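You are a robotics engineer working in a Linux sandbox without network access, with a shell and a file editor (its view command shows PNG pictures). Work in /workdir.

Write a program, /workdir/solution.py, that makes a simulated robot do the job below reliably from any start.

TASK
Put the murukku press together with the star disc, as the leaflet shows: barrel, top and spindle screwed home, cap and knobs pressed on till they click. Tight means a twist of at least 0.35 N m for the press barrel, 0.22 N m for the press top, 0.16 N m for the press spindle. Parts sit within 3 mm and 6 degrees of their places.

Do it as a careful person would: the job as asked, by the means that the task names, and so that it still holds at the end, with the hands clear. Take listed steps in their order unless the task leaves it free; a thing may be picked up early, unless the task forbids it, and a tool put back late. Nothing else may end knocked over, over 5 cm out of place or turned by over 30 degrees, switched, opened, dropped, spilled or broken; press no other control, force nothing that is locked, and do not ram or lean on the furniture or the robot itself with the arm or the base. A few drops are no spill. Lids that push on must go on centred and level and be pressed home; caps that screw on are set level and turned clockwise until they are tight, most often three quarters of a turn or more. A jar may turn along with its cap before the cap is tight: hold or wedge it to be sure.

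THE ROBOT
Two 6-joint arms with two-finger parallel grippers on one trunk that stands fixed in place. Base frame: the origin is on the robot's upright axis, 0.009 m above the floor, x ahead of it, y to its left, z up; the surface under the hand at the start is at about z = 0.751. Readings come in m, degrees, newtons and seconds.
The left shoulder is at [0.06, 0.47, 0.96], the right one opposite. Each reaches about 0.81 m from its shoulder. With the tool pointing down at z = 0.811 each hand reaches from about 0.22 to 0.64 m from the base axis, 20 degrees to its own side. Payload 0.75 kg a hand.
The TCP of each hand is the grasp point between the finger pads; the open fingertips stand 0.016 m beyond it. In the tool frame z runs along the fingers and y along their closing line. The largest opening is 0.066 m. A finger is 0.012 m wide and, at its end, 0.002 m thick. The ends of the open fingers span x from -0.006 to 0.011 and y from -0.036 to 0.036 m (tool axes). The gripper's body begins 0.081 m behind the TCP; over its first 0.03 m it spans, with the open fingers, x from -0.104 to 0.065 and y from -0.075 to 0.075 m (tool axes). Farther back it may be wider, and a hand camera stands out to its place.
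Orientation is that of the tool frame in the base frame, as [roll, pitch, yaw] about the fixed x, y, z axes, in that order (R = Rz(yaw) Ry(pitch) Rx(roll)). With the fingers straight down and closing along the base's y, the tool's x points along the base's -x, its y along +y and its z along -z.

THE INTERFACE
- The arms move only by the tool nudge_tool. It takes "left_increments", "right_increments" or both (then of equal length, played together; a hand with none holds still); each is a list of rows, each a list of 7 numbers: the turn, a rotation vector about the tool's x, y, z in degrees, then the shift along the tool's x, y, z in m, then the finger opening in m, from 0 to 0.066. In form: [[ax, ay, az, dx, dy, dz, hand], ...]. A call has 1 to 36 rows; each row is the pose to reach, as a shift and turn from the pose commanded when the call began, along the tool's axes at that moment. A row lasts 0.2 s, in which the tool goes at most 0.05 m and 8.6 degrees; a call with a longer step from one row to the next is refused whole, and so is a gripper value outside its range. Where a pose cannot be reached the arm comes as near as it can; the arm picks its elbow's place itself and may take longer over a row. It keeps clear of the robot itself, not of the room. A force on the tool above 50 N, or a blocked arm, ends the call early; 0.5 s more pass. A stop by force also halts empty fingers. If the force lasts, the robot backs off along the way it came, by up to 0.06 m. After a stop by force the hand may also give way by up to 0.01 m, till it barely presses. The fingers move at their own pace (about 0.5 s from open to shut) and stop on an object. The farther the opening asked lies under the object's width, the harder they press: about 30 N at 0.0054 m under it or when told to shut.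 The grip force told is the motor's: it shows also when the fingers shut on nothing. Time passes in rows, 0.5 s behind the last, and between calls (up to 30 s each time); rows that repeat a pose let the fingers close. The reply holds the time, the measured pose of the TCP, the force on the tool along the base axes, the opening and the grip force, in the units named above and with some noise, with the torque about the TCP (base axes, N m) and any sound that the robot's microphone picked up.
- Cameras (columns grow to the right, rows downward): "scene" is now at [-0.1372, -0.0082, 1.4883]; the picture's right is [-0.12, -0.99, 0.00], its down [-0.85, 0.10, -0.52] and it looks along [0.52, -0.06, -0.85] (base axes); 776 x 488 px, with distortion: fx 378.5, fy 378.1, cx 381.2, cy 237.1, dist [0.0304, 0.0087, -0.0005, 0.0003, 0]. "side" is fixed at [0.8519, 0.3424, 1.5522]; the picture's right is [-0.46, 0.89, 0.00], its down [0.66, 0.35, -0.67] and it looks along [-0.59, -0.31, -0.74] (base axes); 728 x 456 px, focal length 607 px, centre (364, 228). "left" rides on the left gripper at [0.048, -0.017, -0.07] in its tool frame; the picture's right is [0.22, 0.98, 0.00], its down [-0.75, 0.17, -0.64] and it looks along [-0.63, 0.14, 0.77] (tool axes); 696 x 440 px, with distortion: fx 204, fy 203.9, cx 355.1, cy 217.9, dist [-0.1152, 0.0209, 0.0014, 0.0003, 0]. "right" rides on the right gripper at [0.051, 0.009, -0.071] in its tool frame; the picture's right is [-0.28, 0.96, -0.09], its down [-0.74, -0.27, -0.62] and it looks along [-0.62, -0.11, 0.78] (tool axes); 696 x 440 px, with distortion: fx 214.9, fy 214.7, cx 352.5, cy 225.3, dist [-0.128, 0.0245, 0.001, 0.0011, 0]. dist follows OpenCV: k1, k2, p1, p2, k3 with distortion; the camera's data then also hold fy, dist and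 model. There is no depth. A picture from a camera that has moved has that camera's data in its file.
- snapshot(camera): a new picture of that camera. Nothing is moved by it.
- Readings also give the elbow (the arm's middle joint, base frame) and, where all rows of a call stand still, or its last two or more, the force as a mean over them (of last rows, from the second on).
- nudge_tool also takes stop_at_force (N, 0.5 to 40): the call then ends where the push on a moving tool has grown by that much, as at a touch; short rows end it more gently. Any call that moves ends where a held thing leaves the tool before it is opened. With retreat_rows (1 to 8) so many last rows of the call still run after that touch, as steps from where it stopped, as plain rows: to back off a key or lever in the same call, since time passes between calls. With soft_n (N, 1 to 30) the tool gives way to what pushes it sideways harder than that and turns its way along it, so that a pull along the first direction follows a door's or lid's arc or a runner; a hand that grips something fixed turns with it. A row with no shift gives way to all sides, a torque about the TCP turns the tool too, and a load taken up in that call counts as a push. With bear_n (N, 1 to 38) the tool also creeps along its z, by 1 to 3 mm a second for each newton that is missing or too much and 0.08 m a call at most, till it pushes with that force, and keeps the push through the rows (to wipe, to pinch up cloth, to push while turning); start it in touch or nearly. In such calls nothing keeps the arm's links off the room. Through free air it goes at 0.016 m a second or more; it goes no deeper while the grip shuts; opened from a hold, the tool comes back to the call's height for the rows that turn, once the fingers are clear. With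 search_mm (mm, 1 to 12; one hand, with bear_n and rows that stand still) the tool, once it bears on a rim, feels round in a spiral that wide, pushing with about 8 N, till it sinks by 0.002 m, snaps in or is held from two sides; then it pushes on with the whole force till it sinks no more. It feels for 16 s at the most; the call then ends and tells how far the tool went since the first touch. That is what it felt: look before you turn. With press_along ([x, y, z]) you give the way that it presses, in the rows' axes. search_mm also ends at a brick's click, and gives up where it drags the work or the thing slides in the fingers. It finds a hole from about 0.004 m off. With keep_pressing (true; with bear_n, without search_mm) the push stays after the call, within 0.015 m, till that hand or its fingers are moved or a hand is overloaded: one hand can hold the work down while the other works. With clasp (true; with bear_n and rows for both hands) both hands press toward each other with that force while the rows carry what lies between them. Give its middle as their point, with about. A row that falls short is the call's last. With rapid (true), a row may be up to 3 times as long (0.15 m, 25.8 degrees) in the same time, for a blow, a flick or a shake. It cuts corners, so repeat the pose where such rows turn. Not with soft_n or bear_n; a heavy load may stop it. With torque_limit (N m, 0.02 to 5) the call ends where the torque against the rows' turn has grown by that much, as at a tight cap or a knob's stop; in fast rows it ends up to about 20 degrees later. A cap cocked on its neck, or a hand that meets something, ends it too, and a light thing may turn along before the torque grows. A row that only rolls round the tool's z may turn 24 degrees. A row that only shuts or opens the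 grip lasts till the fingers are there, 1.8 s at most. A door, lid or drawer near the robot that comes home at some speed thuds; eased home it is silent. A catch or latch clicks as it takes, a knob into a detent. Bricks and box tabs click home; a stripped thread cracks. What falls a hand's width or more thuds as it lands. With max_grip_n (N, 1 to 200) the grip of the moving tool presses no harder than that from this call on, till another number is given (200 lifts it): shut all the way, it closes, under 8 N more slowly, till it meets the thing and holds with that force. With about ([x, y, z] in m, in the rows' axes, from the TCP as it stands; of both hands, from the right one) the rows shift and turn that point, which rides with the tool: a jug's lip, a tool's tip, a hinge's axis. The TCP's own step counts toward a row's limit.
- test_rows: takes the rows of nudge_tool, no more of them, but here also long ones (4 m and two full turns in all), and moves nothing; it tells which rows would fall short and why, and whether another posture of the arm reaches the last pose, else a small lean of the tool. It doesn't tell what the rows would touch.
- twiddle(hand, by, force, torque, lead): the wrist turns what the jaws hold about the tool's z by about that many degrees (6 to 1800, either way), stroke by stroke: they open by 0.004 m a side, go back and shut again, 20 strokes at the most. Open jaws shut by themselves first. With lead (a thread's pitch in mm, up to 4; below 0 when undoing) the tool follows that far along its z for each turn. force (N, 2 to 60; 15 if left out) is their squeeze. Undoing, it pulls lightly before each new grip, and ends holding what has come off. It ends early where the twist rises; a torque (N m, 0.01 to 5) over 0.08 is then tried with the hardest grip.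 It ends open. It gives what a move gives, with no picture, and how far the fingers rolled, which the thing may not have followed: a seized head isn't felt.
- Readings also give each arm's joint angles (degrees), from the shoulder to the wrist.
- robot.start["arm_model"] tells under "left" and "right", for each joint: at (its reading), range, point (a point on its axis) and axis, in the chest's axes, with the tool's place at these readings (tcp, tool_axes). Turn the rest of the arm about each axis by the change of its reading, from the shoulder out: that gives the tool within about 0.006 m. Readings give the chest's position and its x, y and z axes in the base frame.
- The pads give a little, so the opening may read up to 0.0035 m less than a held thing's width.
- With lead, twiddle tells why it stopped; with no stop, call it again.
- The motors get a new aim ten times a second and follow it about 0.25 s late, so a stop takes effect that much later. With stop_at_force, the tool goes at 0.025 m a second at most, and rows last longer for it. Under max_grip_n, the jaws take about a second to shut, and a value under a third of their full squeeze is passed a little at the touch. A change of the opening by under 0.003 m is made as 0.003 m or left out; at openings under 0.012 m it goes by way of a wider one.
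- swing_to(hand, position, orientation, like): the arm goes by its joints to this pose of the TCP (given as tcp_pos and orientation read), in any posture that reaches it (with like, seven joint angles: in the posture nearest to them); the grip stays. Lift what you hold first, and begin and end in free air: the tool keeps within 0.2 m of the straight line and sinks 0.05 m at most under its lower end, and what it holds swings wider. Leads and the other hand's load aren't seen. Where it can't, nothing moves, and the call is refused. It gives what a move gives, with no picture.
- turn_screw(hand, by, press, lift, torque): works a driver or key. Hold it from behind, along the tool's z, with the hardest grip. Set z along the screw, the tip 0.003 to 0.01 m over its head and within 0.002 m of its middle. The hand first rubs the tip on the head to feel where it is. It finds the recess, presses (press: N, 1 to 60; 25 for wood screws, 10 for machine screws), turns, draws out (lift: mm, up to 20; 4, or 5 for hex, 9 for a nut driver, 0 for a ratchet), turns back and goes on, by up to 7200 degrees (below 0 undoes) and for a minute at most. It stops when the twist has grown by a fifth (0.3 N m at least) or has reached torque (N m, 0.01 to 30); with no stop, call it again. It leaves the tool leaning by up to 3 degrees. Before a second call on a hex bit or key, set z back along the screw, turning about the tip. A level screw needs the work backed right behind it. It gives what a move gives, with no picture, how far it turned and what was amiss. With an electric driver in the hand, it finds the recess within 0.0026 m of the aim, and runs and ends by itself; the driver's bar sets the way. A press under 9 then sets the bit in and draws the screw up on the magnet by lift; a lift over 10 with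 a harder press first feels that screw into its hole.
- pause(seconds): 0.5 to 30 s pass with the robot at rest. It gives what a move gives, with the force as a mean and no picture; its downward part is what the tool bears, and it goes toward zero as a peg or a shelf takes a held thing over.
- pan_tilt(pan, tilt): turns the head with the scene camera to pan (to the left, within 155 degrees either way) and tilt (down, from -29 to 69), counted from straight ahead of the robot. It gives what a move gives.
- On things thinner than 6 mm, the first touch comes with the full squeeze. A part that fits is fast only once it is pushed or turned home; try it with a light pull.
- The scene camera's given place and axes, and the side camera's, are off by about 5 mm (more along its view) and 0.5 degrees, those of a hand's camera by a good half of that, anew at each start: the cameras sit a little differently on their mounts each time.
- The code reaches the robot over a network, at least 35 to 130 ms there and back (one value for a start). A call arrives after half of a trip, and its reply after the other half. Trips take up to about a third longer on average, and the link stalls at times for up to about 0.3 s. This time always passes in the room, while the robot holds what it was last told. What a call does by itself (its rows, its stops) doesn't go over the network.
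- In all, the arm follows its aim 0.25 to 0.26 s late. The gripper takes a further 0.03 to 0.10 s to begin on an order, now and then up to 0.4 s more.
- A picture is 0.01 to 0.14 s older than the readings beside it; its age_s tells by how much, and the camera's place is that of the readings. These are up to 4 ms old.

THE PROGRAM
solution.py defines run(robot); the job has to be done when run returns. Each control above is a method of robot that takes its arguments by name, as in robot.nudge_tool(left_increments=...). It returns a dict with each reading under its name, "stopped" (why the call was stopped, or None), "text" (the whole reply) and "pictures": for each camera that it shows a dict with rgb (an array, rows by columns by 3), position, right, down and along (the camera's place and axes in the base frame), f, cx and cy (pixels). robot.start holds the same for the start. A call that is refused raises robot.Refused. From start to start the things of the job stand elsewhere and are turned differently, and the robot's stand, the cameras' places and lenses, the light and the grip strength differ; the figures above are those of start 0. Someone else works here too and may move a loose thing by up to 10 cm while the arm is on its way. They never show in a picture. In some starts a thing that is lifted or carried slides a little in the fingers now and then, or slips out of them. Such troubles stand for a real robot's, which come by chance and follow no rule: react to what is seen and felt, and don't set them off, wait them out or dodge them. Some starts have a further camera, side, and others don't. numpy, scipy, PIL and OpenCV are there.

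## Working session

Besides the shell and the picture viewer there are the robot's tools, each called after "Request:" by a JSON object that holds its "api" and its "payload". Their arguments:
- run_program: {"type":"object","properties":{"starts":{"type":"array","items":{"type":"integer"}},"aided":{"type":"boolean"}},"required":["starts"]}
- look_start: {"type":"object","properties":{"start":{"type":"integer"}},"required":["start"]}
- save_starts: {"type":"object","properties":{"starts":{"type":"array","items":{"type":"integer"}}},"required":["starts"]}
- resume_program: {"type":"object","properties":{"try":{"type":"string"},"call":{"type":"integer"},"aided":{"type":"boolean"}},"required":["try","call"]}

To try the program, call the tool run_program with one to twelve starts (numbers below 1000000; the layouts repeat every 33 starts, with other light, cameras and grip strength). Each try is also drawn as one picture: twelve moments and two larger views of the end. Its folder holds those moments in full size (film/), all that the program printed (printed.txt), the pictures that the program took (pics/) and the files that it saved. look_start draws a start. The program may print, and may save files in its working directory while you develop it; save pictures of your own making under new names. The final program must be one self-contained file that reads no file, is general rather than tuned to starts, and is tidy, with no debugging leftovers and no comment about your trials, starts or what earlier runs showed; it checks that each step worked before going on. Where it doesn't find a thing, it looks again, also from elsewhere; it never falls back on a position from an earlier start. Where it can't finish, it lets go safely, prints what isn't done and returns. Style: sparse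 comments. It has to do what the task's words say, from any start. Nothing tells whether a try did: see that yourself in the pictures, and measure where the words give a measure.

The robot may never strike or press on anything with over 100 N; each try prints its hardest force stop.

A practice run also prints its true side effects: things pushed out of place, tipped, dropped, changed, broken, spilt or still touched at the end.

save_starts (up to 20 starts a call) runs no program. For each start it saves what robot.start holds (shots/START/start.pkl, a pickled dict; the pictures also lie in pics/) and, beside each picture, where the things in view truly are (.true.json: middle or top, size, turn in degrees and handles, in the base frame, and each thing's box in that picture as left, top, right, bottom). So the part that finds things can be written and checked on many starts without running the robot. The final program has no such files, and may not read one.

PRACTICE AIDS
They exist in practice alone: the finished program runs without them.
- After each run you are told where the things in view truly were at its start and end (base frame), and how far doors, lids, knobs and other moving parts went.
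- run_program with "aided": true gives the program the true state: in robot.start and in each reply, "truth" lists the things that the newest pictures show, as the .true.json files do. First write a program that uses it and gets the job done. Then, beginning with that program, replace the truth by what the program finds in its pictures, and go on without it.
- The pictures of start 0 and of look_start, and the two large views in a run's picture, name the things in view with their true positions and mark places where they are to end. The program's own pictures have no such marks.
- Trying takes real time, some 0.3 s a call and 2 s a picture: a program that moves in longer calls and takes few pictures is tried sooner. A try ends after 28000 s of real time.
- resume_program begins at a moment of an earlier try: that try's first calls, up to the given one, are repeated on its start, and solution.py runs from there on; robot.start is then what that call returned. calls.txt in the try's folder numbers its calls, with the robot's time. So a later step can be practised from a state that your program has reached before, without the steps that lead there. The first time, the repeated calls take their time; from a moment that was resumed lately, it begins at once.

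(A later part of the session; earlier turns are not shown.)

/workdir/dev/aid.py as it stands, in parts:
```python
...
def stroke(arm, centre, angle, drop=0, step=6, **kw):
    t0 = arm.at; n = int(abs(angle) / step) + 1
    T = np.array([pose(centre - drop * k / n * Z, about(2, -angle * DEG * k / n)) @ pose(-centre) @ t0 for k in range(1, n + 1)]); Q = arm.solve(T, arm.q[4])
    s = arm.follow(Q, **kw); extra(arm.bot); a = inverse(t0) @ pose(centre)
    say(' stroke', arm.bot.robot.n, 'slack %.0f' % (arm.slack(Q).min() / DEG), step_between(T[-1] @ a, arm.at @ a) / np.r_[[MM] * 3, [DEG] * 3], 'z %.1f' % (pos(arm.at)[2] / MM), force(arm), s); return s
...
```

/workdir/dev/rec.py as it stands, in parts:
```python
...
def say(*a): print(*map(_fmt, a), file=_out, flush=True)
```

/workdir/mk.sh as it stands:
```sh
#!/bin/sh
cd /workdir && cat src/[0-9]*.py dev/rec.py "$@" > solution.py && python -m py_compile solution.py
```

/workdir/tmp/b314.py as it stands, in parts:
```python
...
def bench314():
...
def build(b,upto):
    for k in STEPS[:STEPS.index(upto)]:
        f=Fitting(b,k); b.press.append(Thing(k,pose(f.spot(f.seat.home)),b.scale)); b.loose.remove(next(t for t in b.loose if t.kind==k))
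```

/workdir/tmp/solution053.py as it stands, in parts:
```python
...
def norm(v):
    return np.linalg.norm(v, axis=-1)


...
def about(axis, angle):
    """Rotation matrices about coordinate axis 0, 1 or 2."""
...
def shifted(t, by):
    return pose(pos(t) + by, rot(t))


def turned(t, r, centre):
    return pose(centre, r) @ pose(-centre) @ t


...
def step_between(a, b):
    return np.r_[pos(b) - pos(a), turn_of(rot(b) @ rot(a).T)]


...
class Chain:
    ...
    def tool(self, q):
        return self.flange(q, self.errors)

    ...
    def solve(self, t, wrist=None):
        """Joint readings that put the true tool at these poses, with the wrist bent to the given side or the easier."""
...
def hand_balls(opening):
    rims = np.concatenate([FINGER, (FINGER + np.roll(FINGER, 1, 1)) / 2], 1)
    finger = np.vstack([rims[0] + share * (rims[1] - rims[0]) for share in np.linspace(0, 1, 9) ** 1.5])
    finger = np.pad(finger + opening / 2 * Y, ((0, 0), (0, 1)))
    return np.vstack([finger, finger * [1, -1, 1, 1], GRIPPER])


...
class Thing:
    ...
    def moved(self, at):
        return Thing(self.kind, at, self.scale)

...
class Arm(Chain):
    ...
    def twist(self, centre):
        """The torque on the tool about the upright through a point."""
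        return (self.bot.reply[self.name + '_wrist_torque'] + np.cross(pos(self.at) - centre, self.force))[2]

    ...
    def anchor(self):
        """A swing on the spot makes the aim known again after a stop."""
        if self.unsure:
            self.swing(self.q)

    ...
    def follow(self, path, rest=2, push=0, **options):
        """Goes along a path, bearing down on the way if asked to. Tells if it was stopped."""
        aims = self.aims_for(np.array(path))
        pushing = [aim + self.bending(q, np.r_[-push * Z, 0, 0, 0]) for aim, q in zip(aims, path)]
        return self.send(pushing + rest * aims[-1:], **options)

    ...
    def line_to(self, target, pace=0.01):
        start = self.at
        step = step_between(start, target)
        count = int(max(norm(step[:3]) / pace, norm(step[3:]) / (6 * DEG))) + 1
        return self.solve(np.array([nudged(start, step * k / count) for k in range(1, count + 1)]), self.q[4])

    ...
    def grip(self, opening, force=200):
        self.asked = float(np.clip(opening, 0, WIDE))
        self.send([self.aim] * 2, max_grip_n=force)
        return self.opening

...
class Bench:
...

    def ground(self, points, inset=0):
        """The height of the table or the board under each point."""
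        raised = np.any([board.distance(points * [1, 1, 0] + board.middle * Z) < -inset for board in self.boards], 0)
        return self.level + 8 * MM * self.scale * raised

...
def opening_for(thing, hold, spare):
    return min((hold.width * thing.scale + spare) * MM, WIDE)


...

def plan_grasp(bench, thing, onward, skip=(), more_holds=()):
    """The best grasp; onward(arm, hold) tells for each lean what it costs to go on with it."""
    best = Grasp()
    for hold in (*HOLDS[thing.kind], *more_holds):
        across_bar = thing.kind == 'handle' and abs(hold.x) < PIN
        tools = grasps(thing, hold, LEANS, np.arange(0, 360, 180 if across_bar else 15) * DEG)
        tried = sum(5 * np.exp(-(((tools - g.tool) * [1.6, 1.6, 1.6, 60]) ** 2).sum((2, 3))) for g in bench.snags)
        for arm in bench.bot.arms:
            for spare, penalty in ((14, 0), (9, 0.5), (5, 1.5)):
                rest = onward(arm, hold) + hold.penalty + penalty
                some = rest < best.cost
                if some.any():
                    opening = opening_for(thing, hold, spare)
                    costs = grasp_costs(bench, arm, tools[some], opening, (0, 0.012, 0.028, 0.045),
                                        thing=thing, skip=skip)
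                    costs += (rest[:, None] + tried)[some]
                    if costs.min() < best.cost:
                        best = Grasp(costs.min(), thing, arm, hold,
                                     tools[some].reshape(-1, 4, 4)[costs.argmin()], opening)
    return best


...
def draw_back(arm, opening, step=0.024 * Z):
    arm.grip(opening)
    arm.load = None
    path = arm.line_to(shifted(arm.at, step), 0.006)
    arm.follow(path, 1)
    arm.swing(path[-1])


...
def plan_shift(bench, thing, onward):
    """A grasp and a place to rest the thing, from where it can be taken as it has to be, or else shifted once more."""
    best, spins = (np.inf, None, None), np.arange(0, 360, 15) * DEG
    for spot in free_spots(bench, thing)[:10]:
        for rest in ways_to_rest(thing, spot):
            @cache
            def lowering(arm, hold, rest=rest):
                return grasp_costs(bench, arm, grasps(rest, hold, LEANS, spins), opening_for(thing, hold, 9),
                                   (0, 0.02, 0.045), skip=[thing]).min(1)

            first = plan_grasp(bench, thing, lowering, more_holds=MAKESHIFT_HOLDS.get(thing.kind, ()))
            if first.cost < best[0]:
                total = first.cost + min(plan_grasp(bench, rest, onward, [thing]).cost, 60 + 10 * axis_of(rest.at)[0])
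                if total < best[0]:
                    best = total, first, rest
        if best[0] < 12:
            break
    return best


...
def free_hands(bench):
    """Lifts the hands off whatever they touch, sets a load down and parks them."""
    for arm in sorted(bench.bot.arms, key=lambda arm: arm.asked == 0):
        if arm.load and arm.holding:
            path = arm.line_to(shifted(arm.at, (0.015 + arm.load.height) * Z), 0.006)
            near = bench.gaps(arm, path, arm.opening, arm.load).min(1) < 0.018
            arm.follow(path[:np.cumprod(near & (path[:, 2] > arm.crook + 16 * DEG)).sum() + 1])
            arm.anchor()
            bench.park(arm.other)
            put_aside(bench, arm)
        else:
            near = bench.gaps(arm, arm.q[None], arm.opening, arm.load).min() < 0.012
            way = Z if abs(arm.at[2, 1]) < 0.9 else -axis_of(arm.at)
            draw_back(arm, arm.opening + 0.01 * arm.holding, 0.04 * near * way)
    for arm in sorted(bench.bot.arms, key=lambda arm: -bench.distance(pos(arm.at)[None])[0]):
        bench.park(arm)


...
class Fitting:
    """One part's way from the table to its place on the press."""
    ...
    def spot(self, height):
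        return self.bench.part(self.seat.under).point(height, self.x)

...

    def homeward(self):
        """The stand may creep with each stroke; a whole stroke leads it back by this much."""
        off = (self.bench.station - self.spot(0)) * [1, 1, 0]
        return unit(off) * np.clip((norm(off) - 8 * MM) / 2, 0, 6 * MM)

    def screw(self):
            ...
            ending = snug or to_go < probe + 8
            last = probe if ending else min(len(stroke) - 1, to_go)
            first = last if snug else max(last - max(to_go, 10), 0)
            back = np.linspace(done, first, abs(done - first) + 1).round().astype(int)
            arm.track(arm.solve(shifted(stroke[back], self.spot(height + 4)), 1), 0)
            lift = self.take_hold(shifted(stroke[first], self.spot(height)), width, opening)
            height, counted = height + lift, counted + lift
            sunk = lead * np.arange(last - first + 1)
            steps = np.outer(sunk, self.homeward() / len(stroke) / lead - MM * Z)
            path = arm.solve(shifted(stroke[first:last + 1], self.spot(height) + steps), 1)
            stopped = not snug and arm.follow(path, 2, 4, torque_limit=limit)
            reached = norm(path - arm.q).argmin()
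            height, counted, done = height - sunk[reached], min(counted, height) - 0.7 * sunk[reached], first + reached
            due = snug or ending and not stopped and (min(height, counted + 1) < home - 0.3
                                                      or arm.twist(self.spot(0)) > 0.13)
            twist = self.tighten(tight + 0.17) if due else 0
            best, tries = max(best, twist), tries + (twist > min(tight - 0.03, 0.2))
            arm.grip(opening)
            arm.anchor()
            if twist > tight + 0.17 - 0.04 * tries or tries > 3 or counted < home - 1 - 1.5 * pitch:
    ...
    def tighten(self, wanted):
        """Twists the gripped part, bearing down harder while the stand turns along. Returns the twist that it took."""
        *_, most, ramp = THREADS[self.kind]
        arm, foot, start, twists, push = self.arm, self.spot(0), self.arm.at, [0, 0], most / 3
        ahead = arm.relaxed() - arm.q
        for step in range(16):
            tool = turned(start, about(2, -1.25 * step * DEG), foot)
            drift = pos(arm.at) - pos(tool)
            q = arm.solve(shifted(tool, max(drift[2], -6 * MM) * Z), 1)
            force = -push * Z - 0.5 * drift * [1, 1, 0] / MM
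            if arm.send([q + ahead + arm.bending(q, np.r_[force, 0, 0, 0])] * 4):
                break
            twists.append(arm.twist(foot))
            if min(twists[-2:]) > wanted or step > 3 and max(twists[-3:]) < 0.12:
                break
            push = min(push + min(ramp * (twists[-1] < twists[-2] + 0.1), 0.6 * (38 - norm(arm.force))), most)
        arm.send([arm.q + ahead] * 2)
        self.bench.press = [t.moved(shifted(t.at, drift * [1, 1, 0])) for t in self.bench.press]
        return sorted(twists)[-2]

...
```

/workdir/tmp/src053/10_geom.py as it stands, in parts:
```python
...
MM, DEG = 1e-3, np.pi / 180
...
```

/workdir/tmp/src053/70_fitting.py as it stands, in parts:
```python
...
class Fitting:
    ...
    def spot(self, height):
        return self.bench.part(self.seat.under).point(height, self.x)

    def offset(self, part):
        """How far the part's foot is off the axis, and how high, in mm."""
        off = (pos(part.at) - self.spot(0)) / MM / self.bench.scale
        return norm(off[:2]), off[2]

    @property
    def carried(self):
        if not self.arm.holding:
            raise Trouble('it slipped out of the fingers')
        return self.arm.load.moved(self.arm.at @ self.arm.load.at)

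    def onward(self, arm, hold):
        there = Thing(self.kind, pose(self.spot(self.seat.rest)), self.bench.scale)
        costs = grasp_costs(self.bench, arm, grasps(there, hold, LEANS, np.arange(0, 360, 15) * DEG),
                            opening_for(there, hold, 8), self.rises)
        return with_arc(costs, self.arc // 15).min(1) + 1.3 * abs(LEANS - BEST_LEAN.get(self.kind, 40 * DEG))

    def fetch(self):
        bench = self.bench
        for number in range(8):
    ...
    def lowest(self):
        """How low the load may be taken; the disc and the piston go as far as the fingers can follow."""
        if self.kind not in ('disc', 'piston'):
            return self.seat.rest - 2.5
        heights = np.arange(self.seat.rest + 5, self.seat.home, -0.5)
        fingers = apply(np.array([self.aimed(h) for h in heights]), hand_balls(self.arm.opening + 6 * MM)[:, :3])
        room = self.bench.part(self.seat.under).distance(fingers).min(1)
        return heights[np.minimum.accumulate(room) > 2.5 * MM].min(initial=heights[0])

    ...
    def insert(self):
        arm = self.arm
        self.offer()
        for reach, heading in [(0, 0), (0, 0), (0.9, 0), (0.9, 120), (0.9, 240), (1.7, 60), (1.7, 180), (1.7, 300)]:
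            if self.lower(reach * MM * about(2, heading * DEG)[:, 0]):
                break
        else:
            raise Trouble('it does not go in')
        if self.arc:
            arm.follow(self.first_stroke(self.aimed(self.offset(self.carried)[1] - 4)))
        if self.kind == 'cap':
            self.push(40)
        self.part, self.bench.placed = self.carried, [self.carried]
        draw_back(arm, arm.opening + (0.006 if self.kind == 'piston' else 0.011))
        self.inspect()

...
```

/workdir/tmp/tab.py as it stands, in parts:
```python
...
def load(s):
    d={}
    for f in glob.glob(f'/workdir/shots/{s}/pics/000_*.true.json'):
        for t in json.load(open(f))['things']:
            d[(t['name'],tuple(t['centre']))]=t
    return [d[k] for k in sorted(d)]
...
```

Request:
{"api": "resume_program", "payload": {"try": "053_start319", "call": 252, "aided": true}}

```text
start 319: the program ran to its end; ended at 456 s after 2 calls; force stops 0; side effects: mp barrel is still touched; picture: runs/059_start319/film.png
truly, at the start (base frame, m): press stand middle [0.42, -0.059, 0.79], turned -69.0 degrees; star disc middle [0.38, 0.16, 0.771], turned -91.0 degrees; press piston middle [0.51, 0.327, 0.788], turned 14.0 degrees; cross handle middle [0.477, -0.242, 0.772], turned -158.0 degrees; press barrel middle [0.463, 0.232, 0.798], turned 172.0 degrees; press top middle [0.464, 0.118, 0.776], turned 172.0 degrees; press spindle middle [0.548, -0.346, 0.762], turned 24.0 degrees; spindle cap middle [0.326, -0.409, 0.758], turned 18.0 degrees; wooden knob middle [0.538, -0.289, 0.763], turned 102.0 degrees; wooden knob middle [0.297, -0.342, 0.763], turned -100.0 degrees; ribbon disc middle [0.374, 0.088, 0.771], turned -91.0 degrees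; pinhole disc middle [0.376, 0.23, 0.771], turned -91.0 degrees; disc board middle [0.428, 0.158, 0.761], turned -91.0 degrees; spindle board middle [0.422, -0.277, 0.771], turned -92.0 degrees; murukku leaflet middle [0.631, 0.049, 0.885], turned -93.0 degrees
truly, at the end (base frame, m): press stand middle [0.419, -0.059, 0.79], turned -70.0 degrees; press piston middle [0.51, 0.327, 0.788], turned 14.0 degrees; cross handle middle [0.477, -0.242, 0.772], turned -158.0 degrees; press barrel middle [0.419, -0.059, 0.857], turned 68.0 degrees; press top middle [0.464, 0.118, 0.776], turned 172.0 degrees; press spindle middle [0.548, -0.346, 0.762], turned 24.0 degrees; spindle cap middle [0.326, -0.409, 0.758], turned 18.0 degrees; wooden knob middle [0.538, -0.289, 0.763], turned 102.0 degrees; wooden knob middle [0.297, -0.342, 0.763], turned -100.0 degrees; ribbon disc middle [0.374, 0.088, 0.771], turned -91.0 degrees; murukku leaflet middle [0.631, 0.049, 0.885], turned -93.0 degrees; disc board middle [0.428, 0.158, 0.761], turned -91.0 degrees; spindle board middle [0.422, -0.277, 0.771], turned -92.0 degrees; pinhole disc middle [0.376, 0.23, 0.771], turned -91.0 degrees; press lever middle [0.514, 0.594, 0.819], turned to -0.0 degrees (shut 0.0, open 140.0); press plate middle [0.484, 0.613, 0.785], turned to -0.0 degrees (shut 0.0, open 112.0)
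truly, parts that move: press lever turns from 0 (shut) to 140 (open) degrees: -0 at the start, -0 to -0 on the way, -0 at the end; press plate turns from 0 (shut) to 112 (open) degrees: -0 at the start, -0 to -0 on the way, -0 at the end
clock: 456.1
left_tcp_pos: [0.2998, 0.4999, 1.0802]
left_orientation: [179.8, 0.1, -179.8]
left_wrist_force: [-0.2, 0.7, -0.2]
left_wrist_torque: [0.02, -0.16, -0.01]
left_opening: 0.0601
left_gripper_force: 0.1
left_joint angles: [-7.0, -22.2, 0.0, 108.4, -0.2, 93.7, -6.9]
left_elbow: [0.002, 0.4629, 1.26]
right_tcp_pos: [0.4173, -0.061, 0.8597]
right_orientation: [179.3, 1.9, -38.2]
right_wrist_force: [-1.0, -1.5, 4.0]
right_wrist_torque: [0.67, -0.46, -0.11]
right_opening: 0.0479
right_gripper_force: 31.3
right_joint angles: [48.2, 45.0, 0.0, 58.6, 1.8, 77.2, -94.1]
right_elbow: [0.23, -0.28, 1.1298]
right joints allow a turn about the tool's z of: [270.0, -80.0]
chest position: [-0.0002, 0.0001, 0.9598]
chest axes: [[1.0, 0.0, 0.0002], [0.0, 1.0, 0.0001], [-0.0002, -0.0001, 1.0]]
head pan, tilt: [0.0, 47.1]
stopped in row 12 (right hand): the torque grew by the amount asked; the comm
{'name': 'press stand', 'centre': [0.419, -0.059, 0.79], 'size': [0.15, 0.15, 0.076], 'yaw': -70.0, 'tilt': 0, 'foot_top_z': [0.752, 0.828]}
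{'name': 'press barrel', 'centre': [0.419, -0.059, 0.857], 'size': [0.056, 0.056, 0.075], 'yaw': 68.0, 'tilt': 0, 'foot_top_z': [0.819, 0.894]}
{'name': 'press stand', 'centre': [0.419, -0.059, 0.79], 'size': [0.15, 0.15, 0.076], 'yaw': -70.0, 'tilt': 0, 'foot_top_z': [0.752, 0.828]}
{'name': 'press barrel', 'centre': [0.419, -0.059, 0.857], 'size': [0.056, 0.056, 0.075], 'yaw': 68.0, 'tilt': 0, 'foot_top_z': [0.819, 0.894]}
```

```bash
cd /workdir && cat > tmp/t.py <<'E'
import json,glob,os,numpy as np
fs=sorted(glob.glob('runs/053_start319/pics/*.png'),key=lambda x:int(os.path.basename(x).split('_')[0]))
fs=[f for f in fs if not os.path.basename(f).startswith('000')]
sn=[l.split() for l in open('runs/053_start319/calls.txt') if 'snapshot' in l]
print(len(fs),len(sn))
for f,s in list(zip(fs,sn))[45:70]:
    p=json.load(open(f[:-4]+'.json')); print(os.path.basename(f),s[:2],np.round(p['position'],3))
E
python tmp/t.py; sed -n 256,310p runs/053_start319/calls.txt | tr '\n' ';'
```

```text
108 108
224_left.png ['192', '313.7'] [ 0.338 -0.034  0.93 ]
225_right.png ['193', '313.9'] [ 0.384 -0.229  0.91 ]
237_right.png ['203', '338.5'] [ 0.47  -0.071  1.006]
250_right.png ['215', '355.7'] [ 0.444 -0.107  0.934]
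257_right.png ['222', '373.1'] [ 0.461 -0.035  0.933]
268_right.png ['231', '403.2'] [ 0.46  -0.034  0.933]
285_right.png ['247', '439.8'] [ 0.461 -0.036  0.934]
295_right.png ['256', '459.6'] [ 0.446 -0.106  0.933]
305_right.png ['265', '480.5'] [ 0.459 -0.027  0.944]
329_left.png ['288', '514.3'] [ 0.324 -0.014  0.886]
330_right.png ['289', '514.4'] [ 0.456 -0.08   0.999]
340_left.png ['298', '537.3'] [0.464 0.252 0.899]
342_left.png ['300', '539.4'] [0.464 0.253 0.877]
356_left.png ['313', '568.2'] [ 0.362 -0.049  1.017]
357_right.png ['314', '568.4'] [ 0.374 -0.224  0.949]
359_left.png ['316', '573.5'] [ 0.362 -0.042  0.999]
360_right.png ['317', '573.7'] [ 0.374 -0.224  0.949]
378_left.png ['334', '591.6'] [ 0.364 -0.041  0.997]
379_right.png ['335', '591.8'] [ 0.374 -0.224  0.949]
381_left.png ['337', '594.4'] [ 0.364 -0.041  0.998]
382_right.png ['338', '594.6'] [ 0.374 -0.224  0.949]
399_left.png ['355', '612.7'] [ 0.36  -0.046  0.998]
400_right.png ['356', '612.8'] [ 0.374 -0.224  0.949]
402_left.png ['358', '615.5'] [ 0.36  -0.044  1.   ]
403_right.png ['359', '615.6'] [ 0.374 -0.224  0.949]
256 459.6 s snapshot;257 462.5 s nudge_tool;258 463.7 s nudge_tool;259 464.9 s nudge_tool;260 474.4 s nudge_tool;261 476.9 s nudge_tool;262 478.4 s nudge_tool;263 479.2 s swing_to;264 480.3 s pause;265 480.5 s snapshot;266 482.2 s nudge_tool;267 483.4 s nudge_tool;268 484.5 s nudge_tool;269 485.5 s nudge_tool;270 486.6 s nudge_tool;271 487.8 s nudge_tool;272 489.3 s nudge_tool;273 490.7 s nudge_tool;274 492.1 s nudge_tool;275 493.6 s nudge_tool;276 495.0 s nudge_tool;277 496.4 s nudge_tool;278 497.9 s nudge_tool;279 499.1 s nudge_tool;280 500.3 s nudge_tool;281 501.4 s nudge_tool;282 504.6 s nudge_tool;283 505.5 s swing_to;284 506.8 s nudge_tool;285 512.2 s nudge_tool;286 513.1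 s swing_to;287 514.2 s pause;288 514.3 s snapshot;289 514.4 s snapshot;290 520.9 s nudge_tool;291 521.8 s swing_to;292 527.6 s nudge_tool;293 528.5 s swing_to;294 530.4 s nudge_tool;295 535.1 s nudge_tool;296 536.0 s swing_to;297 537.2 s pause;298 537.3 s snapshot;299 539.1 s nudge_tool;300 539.4 s snapshot;301 541.3 s nudge_tool;302 542.3 s nudge_tool;303 543.6 s nudge_tool;304 546.0 s nudge_tool;305 551.6 s nudge_tool;306 554.0 s nudge_tool;307 554.9 s swing_to;308 556.8 s nudge_tool;309 564.5 s nudge_tool;310 566.1 s nudge_tool;
```

```bash
cd /workdir && cat > solution.py <<'E'
import numpy as np
def run(robot):
    r=robot.start
    print('\n'.join(l for l in r['text'].split('\n') if not l.startswith(('left','chest','head'))))
    r=robot.snapshot(camera='right')
    for t in r.get('truth') or []:
        if 'stand' in str(t.get('name')) or 'barrel' in str(t.get('name')): print(t)
E
```

```text
(no output)
```

Request:
{"api": "resume_program", "payload": {"try": "053_start319", "call": 260, "aided": true}}

```text
start 319: the program ran to its end; ended at 475 s after 1 calls; force stops 0; side effects: mp barrel is still touched; picture: runs/060_start319/film.png
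truly, at the start (base frame, m): press stand middle [0.42, -0.059, 0.79], turned -69.0 degrees; star disc middle [0.38, 0.16, 0.771], turned -91.0 degrees; press piston middle [0.51, 0.327, 0.788], turned 14.0 degrees; cross handle middle [0.477, -0.242, 0.772], turned -158.0 degrees; press barrel middle [0.463, 0.232, 0.798], turned 172.0 degrees; press top middle [0.464, 0.118, 0.776], turned 172.0 degrees; press spindle middle [0.548, -0.346, 0.762], turned 24.0 degrees; spindle cap middle [0.326, -0.409, 0.758], turned 18.0 degrees; wooden knob middle [0.538, -0.289, 0.763], turned 102.0 degrees; wooden knob middle [0.297, -0.342, 0.763], turned -100.0 degrees; ribbon disc middle [0.374, 0.088, 0.771], turned -91.0 degrees; pinhole disc middle [0.376, 0.23, 0.771], turned -91.0 degrees; disc board middle [0.428, 0.158, 0.761], turned -91.0 degrees; spindle board middle [0.422, -0.277, 0.771], turned -92.0 degrees; murukku leaflet middle [0.631, 0.049, 0.885], turned -93.0 degrees
truly, at the end (base frame, m): press stand middle [0.444, -0.075, 0.794], turned -113.0 degrees; press piston middle [0.51, 0.327, 0.788], turned 14.0 degrees; cross handle middle [0.477, -0.242, 0.772], turned -158.0 degrees; press barrel middle [0.441, -0.077, 0.859], turned -135.0 degrees; press top middle [0.464, 0.118, 0.776], turned 172.0 degrees; press spindle middle [0.548, -0.346, 0.762], turned 24.0 degrees; spindle cap middle [0.326, -0.409, 0.758], turned 18.0 degrees; wooden knob middle [0.538, -0.289, 0.763], turned 102.0 degrees; wooden knob middle [0.297, -0.342, 0.763], turned -100.0 degrees; ribbon disc middle [0.374, 0.088, 0.771], turned -91.0 degrees; murukku leaflet middle [0.631, 0.049, 0.885], turned -93.0 degrees; spindle board middle [0.422, -0.277, 0.771],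 turned -92.0 degrees; disc board middle [0.428, 0.158, 0.761], turned -91.0 degrees; pinhole disc middle [0.376, 0.23, 0.771], turned -91.0 degrees; press lever middle [0.514, 0.594, 0.819], turned to -0.0 degrees (shut 0.0, open 140.0); press plate middle [0.484, 0.613, 0.785], turned to -0.0 degrees (shut 0.0, open 112.0)
truly, parts that move: press lever turns from 0 (shut) to 140 (open) degrees: -0 at the start, -0 to -0 on the way, -0 at the end; press plate turns from 0 (shut) to 112 (open) degrees: -0 at the start, -0 to -0 on the way, -0 at the end
clock: 474.4
right_tcp_pos: [0.4296, -0.0669, 0.8597]
right_orientation: [179.6, -1.1, 127.8]
right_wrist_force: [21.5, 18.3, 0.4]
right_wrist_torque: [-0.35, 0.27, 0.39]
right_opening: 0.0413
right_gripper_force: 26.8
right_joint angles: [47.1, 44.8, 0.0, 59.0, 1.1, 75.7, 99.0]
right_elbow: [0.233, -0.284, 1.1308]
right joints allow a turn about the tool's z of: [70.0, -270.0]
{'name': 'press stand', 'centre': [0.444, -0.075, 0.794], 'size': [0.15, 0.15, 0.076], 'yaw': -113.0, 'tilt': 3, 'foot_top_z': [0.75, 0.837]}
{'name': 'press barrel', 'centre': [0.441, -0.077, 0.859], 'size': [0.056, 0.056, 0.075], 'yaw': -135.0, 'tilt': 3, 'foot_top_z': [0.82, 0.898]}
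```

```bash
cd /workdir && grep -h "  stroke " runs/049_start*/out.txt | head -30; cat > tmp/t.py <<'E'
import re,glob,numpy as np
rows=[]
for f in sorted(glob.glob('runs/04[5-9]_start*/out.txt')):
    for l in open(f):
        if l.strip().startswith('stroke '):
            v=[float(x) for x in re.findall(r'-?\d+\.?\d*(?:e-?\d+)?',l)[:9]]
            rows.append((f,v,l.strip()))
A=np.array([r[1] for r in rows]); m=np.hypot(A[:,4],A[:,5])
for name,sel in (('barrel',A[:,8]>35),('top',(A[:,8]<35)&(A[:,8]>22.3)),('sp',A[:,8]<22.3)):
    lead=(4.9 if name=='sp' else 2)*7.5/360; end=A[:,1]-A[:,2]*lead
    for z,s2 in (('far',end>1),('near',end<=1)):
        s=sel&s2; print(name,z,s.sum(),np.percentile(m[s],[50,90,97,100]).round(1),np.percentile(A[s,7],[3,50,90,97]).round(2))
for r,x in zip(rows,m):
    if x>4.5: print(r[0][5:18],r[2])
E
python tmp/t.py
```

```text
  stroke 221 6.79 0 13 [-2.2 -2.2 -1.3] -0.157 49.8 stopped in row 3 (right hand):
  stroke 229 6.4 13 13 [-0.3 -0.7 -0. ] 0.195 49.8 False
  stroke 237 5.93 0 13 [-1.3 -1.4  1.8] -0.189 51 stopped in row 3 (right hand):
  stroke 245 5.87 13 13 [-0.4 -0.9  0.8] 0.242 51.2 False
  stroke 254 4.92 13 13 [ 0.2 -1.   0.9] 0.17 51 False
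  stroke 260 4.51 13 13 [-0.7  0.1 -0.5] 0.179 50 False
  stroke 266 4.25 13 13 [-0.2 -0.3 -1.1] 0.218 50.6 False
  stroke 275 3.78 13 13 [ 0.8 -0.9  2.6] 0.187 51.4 False
  stroke 282 3.29 13 13 [-0.5 -1.9 -0.5] 0.173 50.6 False
  stroke 291 2.47 13 13 [ 0.1 -0.4  1.7] 0.157 50 False
  stroke 297 2.07 13 13 [1.2 0.2 0.7] 0.165 51 False
  stroke 303 1.61 13 13 [ 0.6 -0.6 -0.9] 0.0719 51.4 False
  stroke 312 0.831 13 13 [-0.2 -1.8  0.2] 0.204 50.4 False
  stroke 319 0.273 5 5 [-0.6 -0.9 -0.8] 0.0382 50.4 False
  stroke 325 0.224 5 5 [-0.5  0.2 -0.5] 0.214 51.2 False
  stroke 457 6.26 0 17 [-0.6 -1.   0.6] -0.295 24.8 stopped in row 3 (right hand):
  stroke 468 5.7 17 17 [-0.9 -1.2 -0.2] 0.335 24.8 False
  stroke 475 5.44 2 17 [-1.2 -3.5 -0.3] -0.36 25.6 stopped in row 4 (right hand):
  stroke 485 5.06 17 17 [-1.3  0.5  2. ] 0.378 25.4 False
  stroke 493 4.55 0 17 [-0.4 -0.9  0.8] -0.357 24.8 stopped in row 3 (right hand):
  stroke 501 4.28 17 17 [-0.8 -1.1  0.6] 0.358 24.8 False
  stroke 507 3.95 17 17 [-1.5  0.6  0.9] 0.338 25.4 False
  stroke 513 3.31 0 17 [-1.7 -1.2 -0.7] -0.22 26.2 stopped in row 3 (right hand):
  stroke 521 2.81 17 17 [-0.5 -0.  -0.3] 0.115 26 False
  stroke 529 2.43 17 17 [-1.3 -2.8  0.5] 0.336 26.5 False
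  stroke 538 1.7 17 17 [-1.3  0.2  0.5] 0.354 26.7 False
  stroke 545 1.04 17 17 [-1.  -0.1 -1. ] 0.3 26.5 False
  stroke 554 0.304 7 7 [-0.4 -0.1 -3.1] 0.155 25.6 False
  stroke 567 0 7 7 [-0.4 -1.5 -0. ] 0.287 26.7 False
  stroke 656 20.9 0 15 [-1.  -0.9  0.7] -0.301 21.6 stopped in row 3 (right hand):
barrel far 256 [0.8 1.8 2.6 3.7] [-0.2   0.06  0.23  0.26]
barrel near 126 [1.  2.8 3.4 7.9] [-0.1   0.15  0.56  0.73]
top far 220 [0.8 1.8 3.2 5. ] [-0.23  0.07  0.26  0.31]
top near 181 [1.  2.9 5.  6.3] [-0.2   0.1   0.38  0.5 ]
sp far 411 [0.7 1.6 2.3 6. ] [-0.16  0.1   0.26  0.31]
sp near 116 [ 1.1  2.8  5.  22.4] [-0.09  0.23  0.4   0.49]
045_start90/o stroke 776 0.312 9 9 [ 1.2 -5.9 -3.4] 0.284 22.2 False
046_start136/ stroke 507 0 10 10 [-9.9 20.1  4.9] -0.319 0 stopped in row 13 (right hand)
046_start136/ stroke 530 0 10 10 [-0.1  5.7  1.7] -0.0227 23.8 False
046_start137/ stroke 435 0 10 10 [ 1.9 -5.1  0.9] 0.297 23.1 False
046_start140/ stroke 591 0 8 10 [  9.8 -12.5   0.7] 0.0155 0 stopped in row 10 (right hand)
046_start146/ stroke 468 0.342 10 10 [ 2.  -5.2  1.8] 0.402 22.4 False
046_start151/ stroke 612 20.3 19 19 [ 3.4 -5.  -2.2] 0.199 20.7 False
046_start151/ stroke 712 0.5 9 9 [ 2.9 -4.1 -2. ] 0.35 20.9 False
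047_start141/ stroke 301 0.405 9 9 [-1.8 -5.3 -1.9] 0.32 48.4 False
047_start166/ stroke 475 0 10 10 [-2.3 -5.  -0.8] 0.354 24.8 False
047_start177/ stroke 886 1.72 21 21 [-3.9 -2.6 -2.6] -0.0489 24.4 False
047_start177/ stroke 892 0.92 21 21 [ 2.6  3.8 -2.8] -0.0388 24.4 stopped in row 24 (left hand):
047_start183/ stroke 1299 0.196 10 10 [ 3.7 -3.1  0.2] 0.0921 19.5 False
048_start188/ stroke 653 1.04 8 8 [-4.9 -1.  -0.7] 0.207 21.3 False
048_start192/ stroke 298 0.762 15 15 [-5.8  2.9 -1.7] 0.655 51.1 False
048_start192/ stroke 656 0 8 8 [-5.2  0.2  0.1] 0.113 24.8 False
049_start198/ stroke 265 1.59 38 38 [ 6.3 -4.8 -0.5] 0.564 46.7 False
049_start198/ stroke 414 5.07 43 43 [ 1.3 -4.8  0.1] 0.0302 23.7 False
049_start198/ stroke 422 3.28 43 43 [ 1.3 -4.7  0.7] 0.0432 23.7 False
049_start198/ stroke 461 0.412 10 10 [ 6.  -2.  -0.9] 0.314 23.2 False
049_start198/ stroke 565 17.9 44 44 [ 1.9 -4.2 -0.6] 0.0214 21.2 False
049_start198/ stroke 573 14.7 44 44 [ 1.7 -4.4 -1. ] 0.00752 21.2 False
049_start198/ stroke 589 4.35 42 42 [ 1.4 -4.8  0.5] 0.0723 21.2 False
049_start208/ stroke 559 0 8 8 [-4.7 -0.6  1.4] 0.221 22 False
```

```bash
cd /workdir && cat dev/main.py; cat dev/rec.py; ls dev; cat mkfinal.py; ls runs/049_start198 | head -30
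```

```text
_B = []
_N = {'stand': 'press stand', 'disc': 'star disc', 'piston': 'press piston', 'handle': 'cross handle', 'barrel': 'press barrel', 'top': 'press top', 'spindle': 'press spindle', 'cap': 'spindle cap', 'knob': 'wooden knob'}
def note(*a):
    b = _B[0]; T = b.bot.robot.truth; x = []
    if T and a[0].strip() in ('load', 'INSPECT', 'TIGHT', 'TROUBLE', 'stroke'):
        st = [t for t in T if t['name'] == 'press stand']; k = STEPS[min(len(b.press) - 1, 8)]; ps = [t for t in T if t['name'] == _N[k]]
        if st and ps:
            p = max(ps, key=lambda t: t['centre'][2]); x = ['T', np.int32(np.round((np.array(p['centre']) - st[0]['centre']) / MM)), 'y%d t%d' % (p['yaw'], p['tilt']), 'S', np.int32(np.round(np.array(st[0]['centre'][:2]) / MM)), 'y%d' % st[0]['yaw']]
    say(*[np.round(v, 1) if isinstance(v, np.ndarray) else v for v in a], *x)
def _key(r): return 'mark_%d_%d_%d.pkl' % (r['clock'], r['left_tcp_pos'][2] * 1e3, r['right_tcp_pos'][2] * 1e3)
def mark(b, name):
    r = b.bot.call('pause', seconds=.5); tt = lambda l: [(t.kind, t.at, t.scale) for t in l]
    _pk.dump((r['clock'], r['left_tcp_pos'] + r['right_tcp_pos'], b.level, b.scale, b.card, b.front, tt(b.press), tt(b.loose), [(x.at, x.half * 2 / MM) for x in b.boards],
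              [{k: getattr(a, k) for k in ('errors', 'askew', 'aim', 'bias', 'going', 'asked', 'white', 'parked')} | {'eye': vars(a.eye) | {'chain': None}} for a in b.bot.arms],
              {k: b.bot.robot.start[k] for k in ('arm_model', 'pictures', 'chest position')}), open('mark_%d.pkl' % b.bot.robot.n, 'wb'))
def restore(robot):
    import glob
    S = [_pk.load(open(f, 'rb')) for f in glob.glob('/workdir/runs/%s*/mark_*.pkl' % open('/workdir/tmp/from').read().strip())]; r = robot.start
    S = min(S, key=lambda s: abs(s[0] - r['clock']) + 1e3 * norm(np.subtract(s[1], r['left_tcp_pos'] + r['right_tcp_pos']))); say('resumed', S[0], r['clock'])
    r.update(S[-1]); b = Bench(Bot(robot)); b.level, b.scale, b.card, b.front = S[2:6]; b.unseen = 0; b.station = S[6][0][1][:3, 3]
    b.press, b.loose = [[Thing(*t) for t in l] for l in S[6:8]]; b.boards = [Slab(*x) for x in S[8]]
    for a, d in zip(b.bot.arms, S[9]): vars(a.eye).update(d.pop('eye')); vars(a).update(d)
    return b
_T0 = _time.time()
cv2.setNumThreads(1)
import fcntl as _fc
_relief, _loose, _lock = relief_of, find_loose, []
def relief_of(*a):
    try:
        _lock.clear(); _lock.append(open('/workdir/src/' + ('10_geom.py', '15_hand.py', '20_view.py')[_os.getpid() % 3])); _fc.flock(_lock[0], _fc.LOCK_EX)
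    except OSError as e: say('nolock', e)
    return _relief(*a)
def find_loose(*a):
    r = _loose(*a); _lock.clear(); a[1].grain = None; say('FOUND', r, a[0].bot.robot.n); return r
def run(robot):
    robot = Rec(robot)
    try:
        if robot.start['clock'] > 1: bench = restore(robot); _B.append(bench)
        else: bench = Bench(Bot(robot)); _B.append(bench); survey(bench); mark(bench, 'survey')
        for kind in STEPS[len(bench.press) - 1:]:
            say('====', kind); Fitting(bench, kind).carry_out(); mark(bench, kind)
        say('ALL DONE')
    except Exception:
        say(*[l for l in _tb.format_exc().split('\n') if '~' not in l and '^' not in l][-5:])

import pickle as _pk, os as _os, traceback as _tb, time as _time
np.set_printoptions(precision=2, suppress=True, linewidth=220)
class Rec:
    def __init__(s, robot):
        s._r = robot; s.Refused = robot.Refused; s.start = dict(robot.start); s.n = 0; s.f = open('log.pkl', 'wb'); s.truth = {}
        s._log('start', {}, s.start)
    def _log(s, name, kw, rep):
        r = dict(rep); r['pictures'] = {c: {k: v for k, v in p.items() if k != 'rgb'} for c, p in (rep.get('pictures') or {}).items()}
        if rep.get('truth'): s.truth = rep['truth']
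        _pk.dump((s.n, name, kw, r), s.f); s.f.flush()
    def __getattr__(s, name):
        def f(**kw):
            assert s.n < 2600; s.n += 1; rep = getattr(s._r, name)(**kw); s._log(name, kw, rep); return rep
        return f
_out = open('out.txt', 'w')
def _fmt(x): return "%.3g" % x if isinstance(x, (float, np.floating)) else "(" + " ".join(map(_fmt, x)) + ")" if isinstance(x, (tuple, list)) else str(x)
def say(*a): print(*map(_fmt, a), file=_out, flush=True)
aid.py
drop.py
dropdisc.py
e1.py
e10.py
e2.py
e3.py
e4.py
e5.py
e6.py
e7.py
e8.py
e9.py
f1.py
f2.py
f3.py
force.py
main.py
rec.py
s1.py
import glob,re,ast,sys,collections
s=''.join(open(f).read() for f in sorted(glob.glob('/workdir/src/[0-9]*.py')))
s=''.join(l for l in s.splitlines(True) if not l.lstrip().startswith('note('))
ast.parse(s); open(sys.argv[1],'w').write(s)
W=collections.Counter(re.findall(r'[A-Za-z_]\w*',s))
print('unused',[n for n in re.findall(r'^\s*(?:def|class) (\w+)',s,re.M)+re.findall(r'\b([A-Z_]{2,})\b',s) if W[n]<2])
L=[len(l) for l in s.splitlines()]; print('lines',len(L),'>120:',sum(x>120 for x in L),'max',max(L),[w for w in('note','open','truth','say') if W[w]])
calls.txt
film
film.png
log.pkl
mark_122.pkl
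mark_159.pkl
mark_287.pkl
mark_351.pkl
mark_484.pkl
mark_618.pkl
mark_702.pkl
mark_761.pkl
mark_832.pkl
mark_908.pkl
out.txt
pics
printed.txt
solution.py
```

```bash
cd /workdir && cat > tmp/e.py <<'E'
from tmp.ed import *
# release
sub('70','''    def onward(self, arm, hold):''','''    @property
    def release(self):
        """The opening that lets the load go and passes its head or collar."""
        widest = max(self.arm.opening, opening_for(self.arm.load, HOLDS[self.kind][0], -1))
        return widest + (6 if self.kind == 'piston' else 11) * MM

    def onward(self, arm, hold):''')
sub('70','hand_balls(self.arm.opening + 6 * MM)','hand_balls(self.release)')
sub('70',"draw_back(arm, arm.opening + (0.006 if self.kind == 'piston' else 0.011))",'draw_back(arm, self.release)')
sub('65','draw_back(arm, arm.opening + 0.01 * arm.holding, 0.04 * near * way)','draw_back(arm, max(arm.opening + 0.01, 0.033) if arm.holding else arm.opening, 0.04 * near * way)')
E
PYTHONPATH=. python tmp/e.py; grep -n "def lowest" -A9 src/70_fitting.py
```

```text
130:    def lowest(self):
131-        """How low the load may be taken; the disc and the piston go as far as the fingers can follow."""
132-        if self.kind not in ('disc', 'piston'):
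133-            return self.seat.rest - 2.5
134-        heights = np.arange(self.seat.rest + 5, self.seat.home, -0.5)
135-        fingers = apply(np.array([self.aimed(h) for h in heights]), hand_balls(self.release)[:, :3])
136-        room = self.bench.part(self.seat.under).distance(fingers).min(1)
137-        return heights[np.minimum.accumulate(room) > 2.5 * MM].min(initial=heights[0])
138-
139-    def lower(self, aside):
```

```bash
cd /workdir && cat > tmp/e.py <<'E'
from tmp.ed import *
sub('70','hand_balls(self.release)','hand_balls(self.arm.opening + 6 * MM)')
sub('70','''    @property
    def release(self):
        """The opening that lets the load go and passes its head or collar."""
        widest = max(self.arm.opening, opening_for(self.arm.load, HOLDS[self.kind][0], -1))
        return widest + (6 if self.kind == 'piston' else 11) * MM

''','')
sub('70','        draw_back(arm, self.release)','''        # Wherever they hold it, the fingers have to pass its head or collar.
        widest = max(arm.opening, opening_for(self.part, HOLDS[self.kind][0], -1))
        draw_back(arm, widest + (0.006 if self.kind == 'piston' else 0.011))''')
# strokes
fun('70','homeward','''    def turn_along(self, path, free, limit):
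        """Turns the gripped part, bit by bit once it may come tight: a stand that turns along rolls away on its rim.
        Tells if it met resistance."""
        arm = self.arm
        return any(arm.follow(bit, 1, 4, torque_limit=limit) or arm.twist(self.spot(0)) > limit + 0.1
                   or norm(step_between(arm.at, arm.tool(bit[-1]))[:2]) > 4.5 * MM
                   for bit in np.split(path, range(max(free, 4), len(path) - 1, 3)))

    def put_back(self):
        """Leads the gripped press back to where it stood, if it has crept."""
        arm, start, off = self.arm, self.arm.at, (self.bench.station - self.spot(0)) * [1, 1, 0]
        if arm.holding and norm(off) > 0.02:
            if not arm.follow(arm.line_to(shifted(start, off + 2 * MM * Z), 0.004), 0, -6):
                arm.follow(arm.line_to(shifted(start, off)))
            self.bench.shift_press(pos(arm.at) - pos(start))''')
sub('70','''            steps = np.outer(sunk, self.homeward() / len(stroke) / lead - MM * Z)
            path = arm.solve(shifted(stroke[first:last + 1], self.spot(height) + steps), 1)
            stopped = not snug and arm.follow(path, 2, 4, torque_limit=limit)
''','''            path = arm.solve(shifted(stroke[first:last + 1], self.spot(height) - np.outer(sunk, MM * Z)), 1)
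            stopped = not snug and self.turn_along(path, to_go - int(1.2 / lead), limit)
''')
sub('70','''            arm.grip(opening)
            arm.anchor()
            if twist > tight + 0.17 - 0.04 * tries or tries > 3 or counted < home - 1 - 1.5 * pitch:
                break
''','''            fast = twist > tight + 0.17 - 0.04 * tries or tries > 3
            if fast:
                self.put_back()
            arm.grip(opening)
            arm.anchor()
            if fast or counted < home - 1 - 1.5 * pitch:
                break
''')
sub('70','''        self.bench.press = [t.moved(shifted(t.at, drift * [1, 1, 0])) for t in self.bench.press]
''','''        self.bench.shift_press(drift)
''')
sub('45','''    def ground(self''','''    def shift_press(self, by):
        self.press = [thing.moved(shifted(thing.at, by * [1, 1, 0])) for thing in self.press]

    def ground(self''')
# far grasps
sub('60','''def plan_grasp(bench, thing, onward, skip=(), more_holds=()):''','''def plan_grasp(bench, thing, onward, skip=(), holds=None, spin=15):''')
sub('60','for hold in (*HOLDS[thing.kind], *more_holds):','for hold in holds or HOLDS[thing.kind]:')
sub('60','180 if across_bar else 15)','180 if across_bar else spin)')
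sub('60','''    best, spins = (np.inf, None, None), np.arange(0, 360, 15) * DEG
''','''    best, spins = (np.inf, None, None), np.arange(0, 360, 15) * DEG
    holds, spin = HOLDS[thing.kind] + MAKESHIFT_HOLDS.get(thing.kind, []), 15
    if not plan_grasp(bench, thing, lambda *_: 0 * LEANS, holds=holds).arm:
        # At the end of the arm's reach, the very fingertips have to do.
        holds, spin = holds + [h._replace(bite=min(h.bite, 1.2), penalty=h.penalty + 4) for h in holds], 5
''')
sub('60','plan_grasp(bench, thing, lowering, more_holds=MAKESHIFT_HOLDS.get(thing.kind, ()))','plan_grasp(bench, thing, lowering, holds=holds, spin=spin)')
E
PYTHONPATH=. python tmp/e.py; cat > tmp/t.py <<'E'
from tmp.b314 import *
b=bench314(); build(b,'spindle')
t0=next(t for t in b.loose if t.kind=='spindle'); arm=b.bot.arms[1]; rest=[t for t in b.loose if t is not t0]
rng=np.random.default_rng(0); f=Fitting(b,'spindle')
for k in range(13):
    t=t0.moved(shifted(turned(t0.at,about(2,rng.normal()*8*DEG),t0.middle),rng.normal(size=3)*[8,8,1]*MM))
    if k not in (0,5,6,12): continue
    t1=time.time(); b.loose=rest+[t]; c,g,r=plan_shift(b,t,f.onward)
    print(((t.middle-t0.middle)/MM).round(), c, g and g.hold,round(time.time()-t1,1))
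E
./py tmp/t.py
```

```text
[-1.  5.  0.] 8.840358023426656 Hold(height=36, width=10.8, bite=3, penalty=2, x=0, roll=0) 28.3
[11. -5.  0.] 11.173411636762218 Hold(height=36, width=10.8, bite=1.2, penalty=6, x=0, roll=0) 28.0
[ 1. -6. -1.] 8.437534371969122 Hold(height=68, width=10.5, bite=3, penalty=3, x=0, roll=0) 14.2
[11.  3. -1.] inf None 49.9
```

```bash
cd /workdir && cat > dev/back.py <<'E'
_screw, _back = Fitting.screw, Fitting.put_back
def _s(self):
    b = self.bench
    if not hasattr(b, 'st0'): b.st0 = b.station
    a = np.random.uniform(0, 6.3)
    b.station = b.st0 + {'barrel': 0.024, 'top': 0.015, 'spindle': 0.015}[self.kind] * about(2, a)[:, 0]
    return _screw(self)
def _b(self):
    p = self.spot(0); _back(self)
    say('   BACK', self.bot.robot.n, ((self.bench.station - p) / MM)[:2].round(), ((self.spot(0) - p) / MM)[:2].round(), self.arm.force, self.arm.opening / MM, self.bot.reply['stopped'])
Fitting.screw, Fitting.put_back = _s, _b
E
./mk.sh dev/main.py dev/back.py
```

```text
(no output)
```

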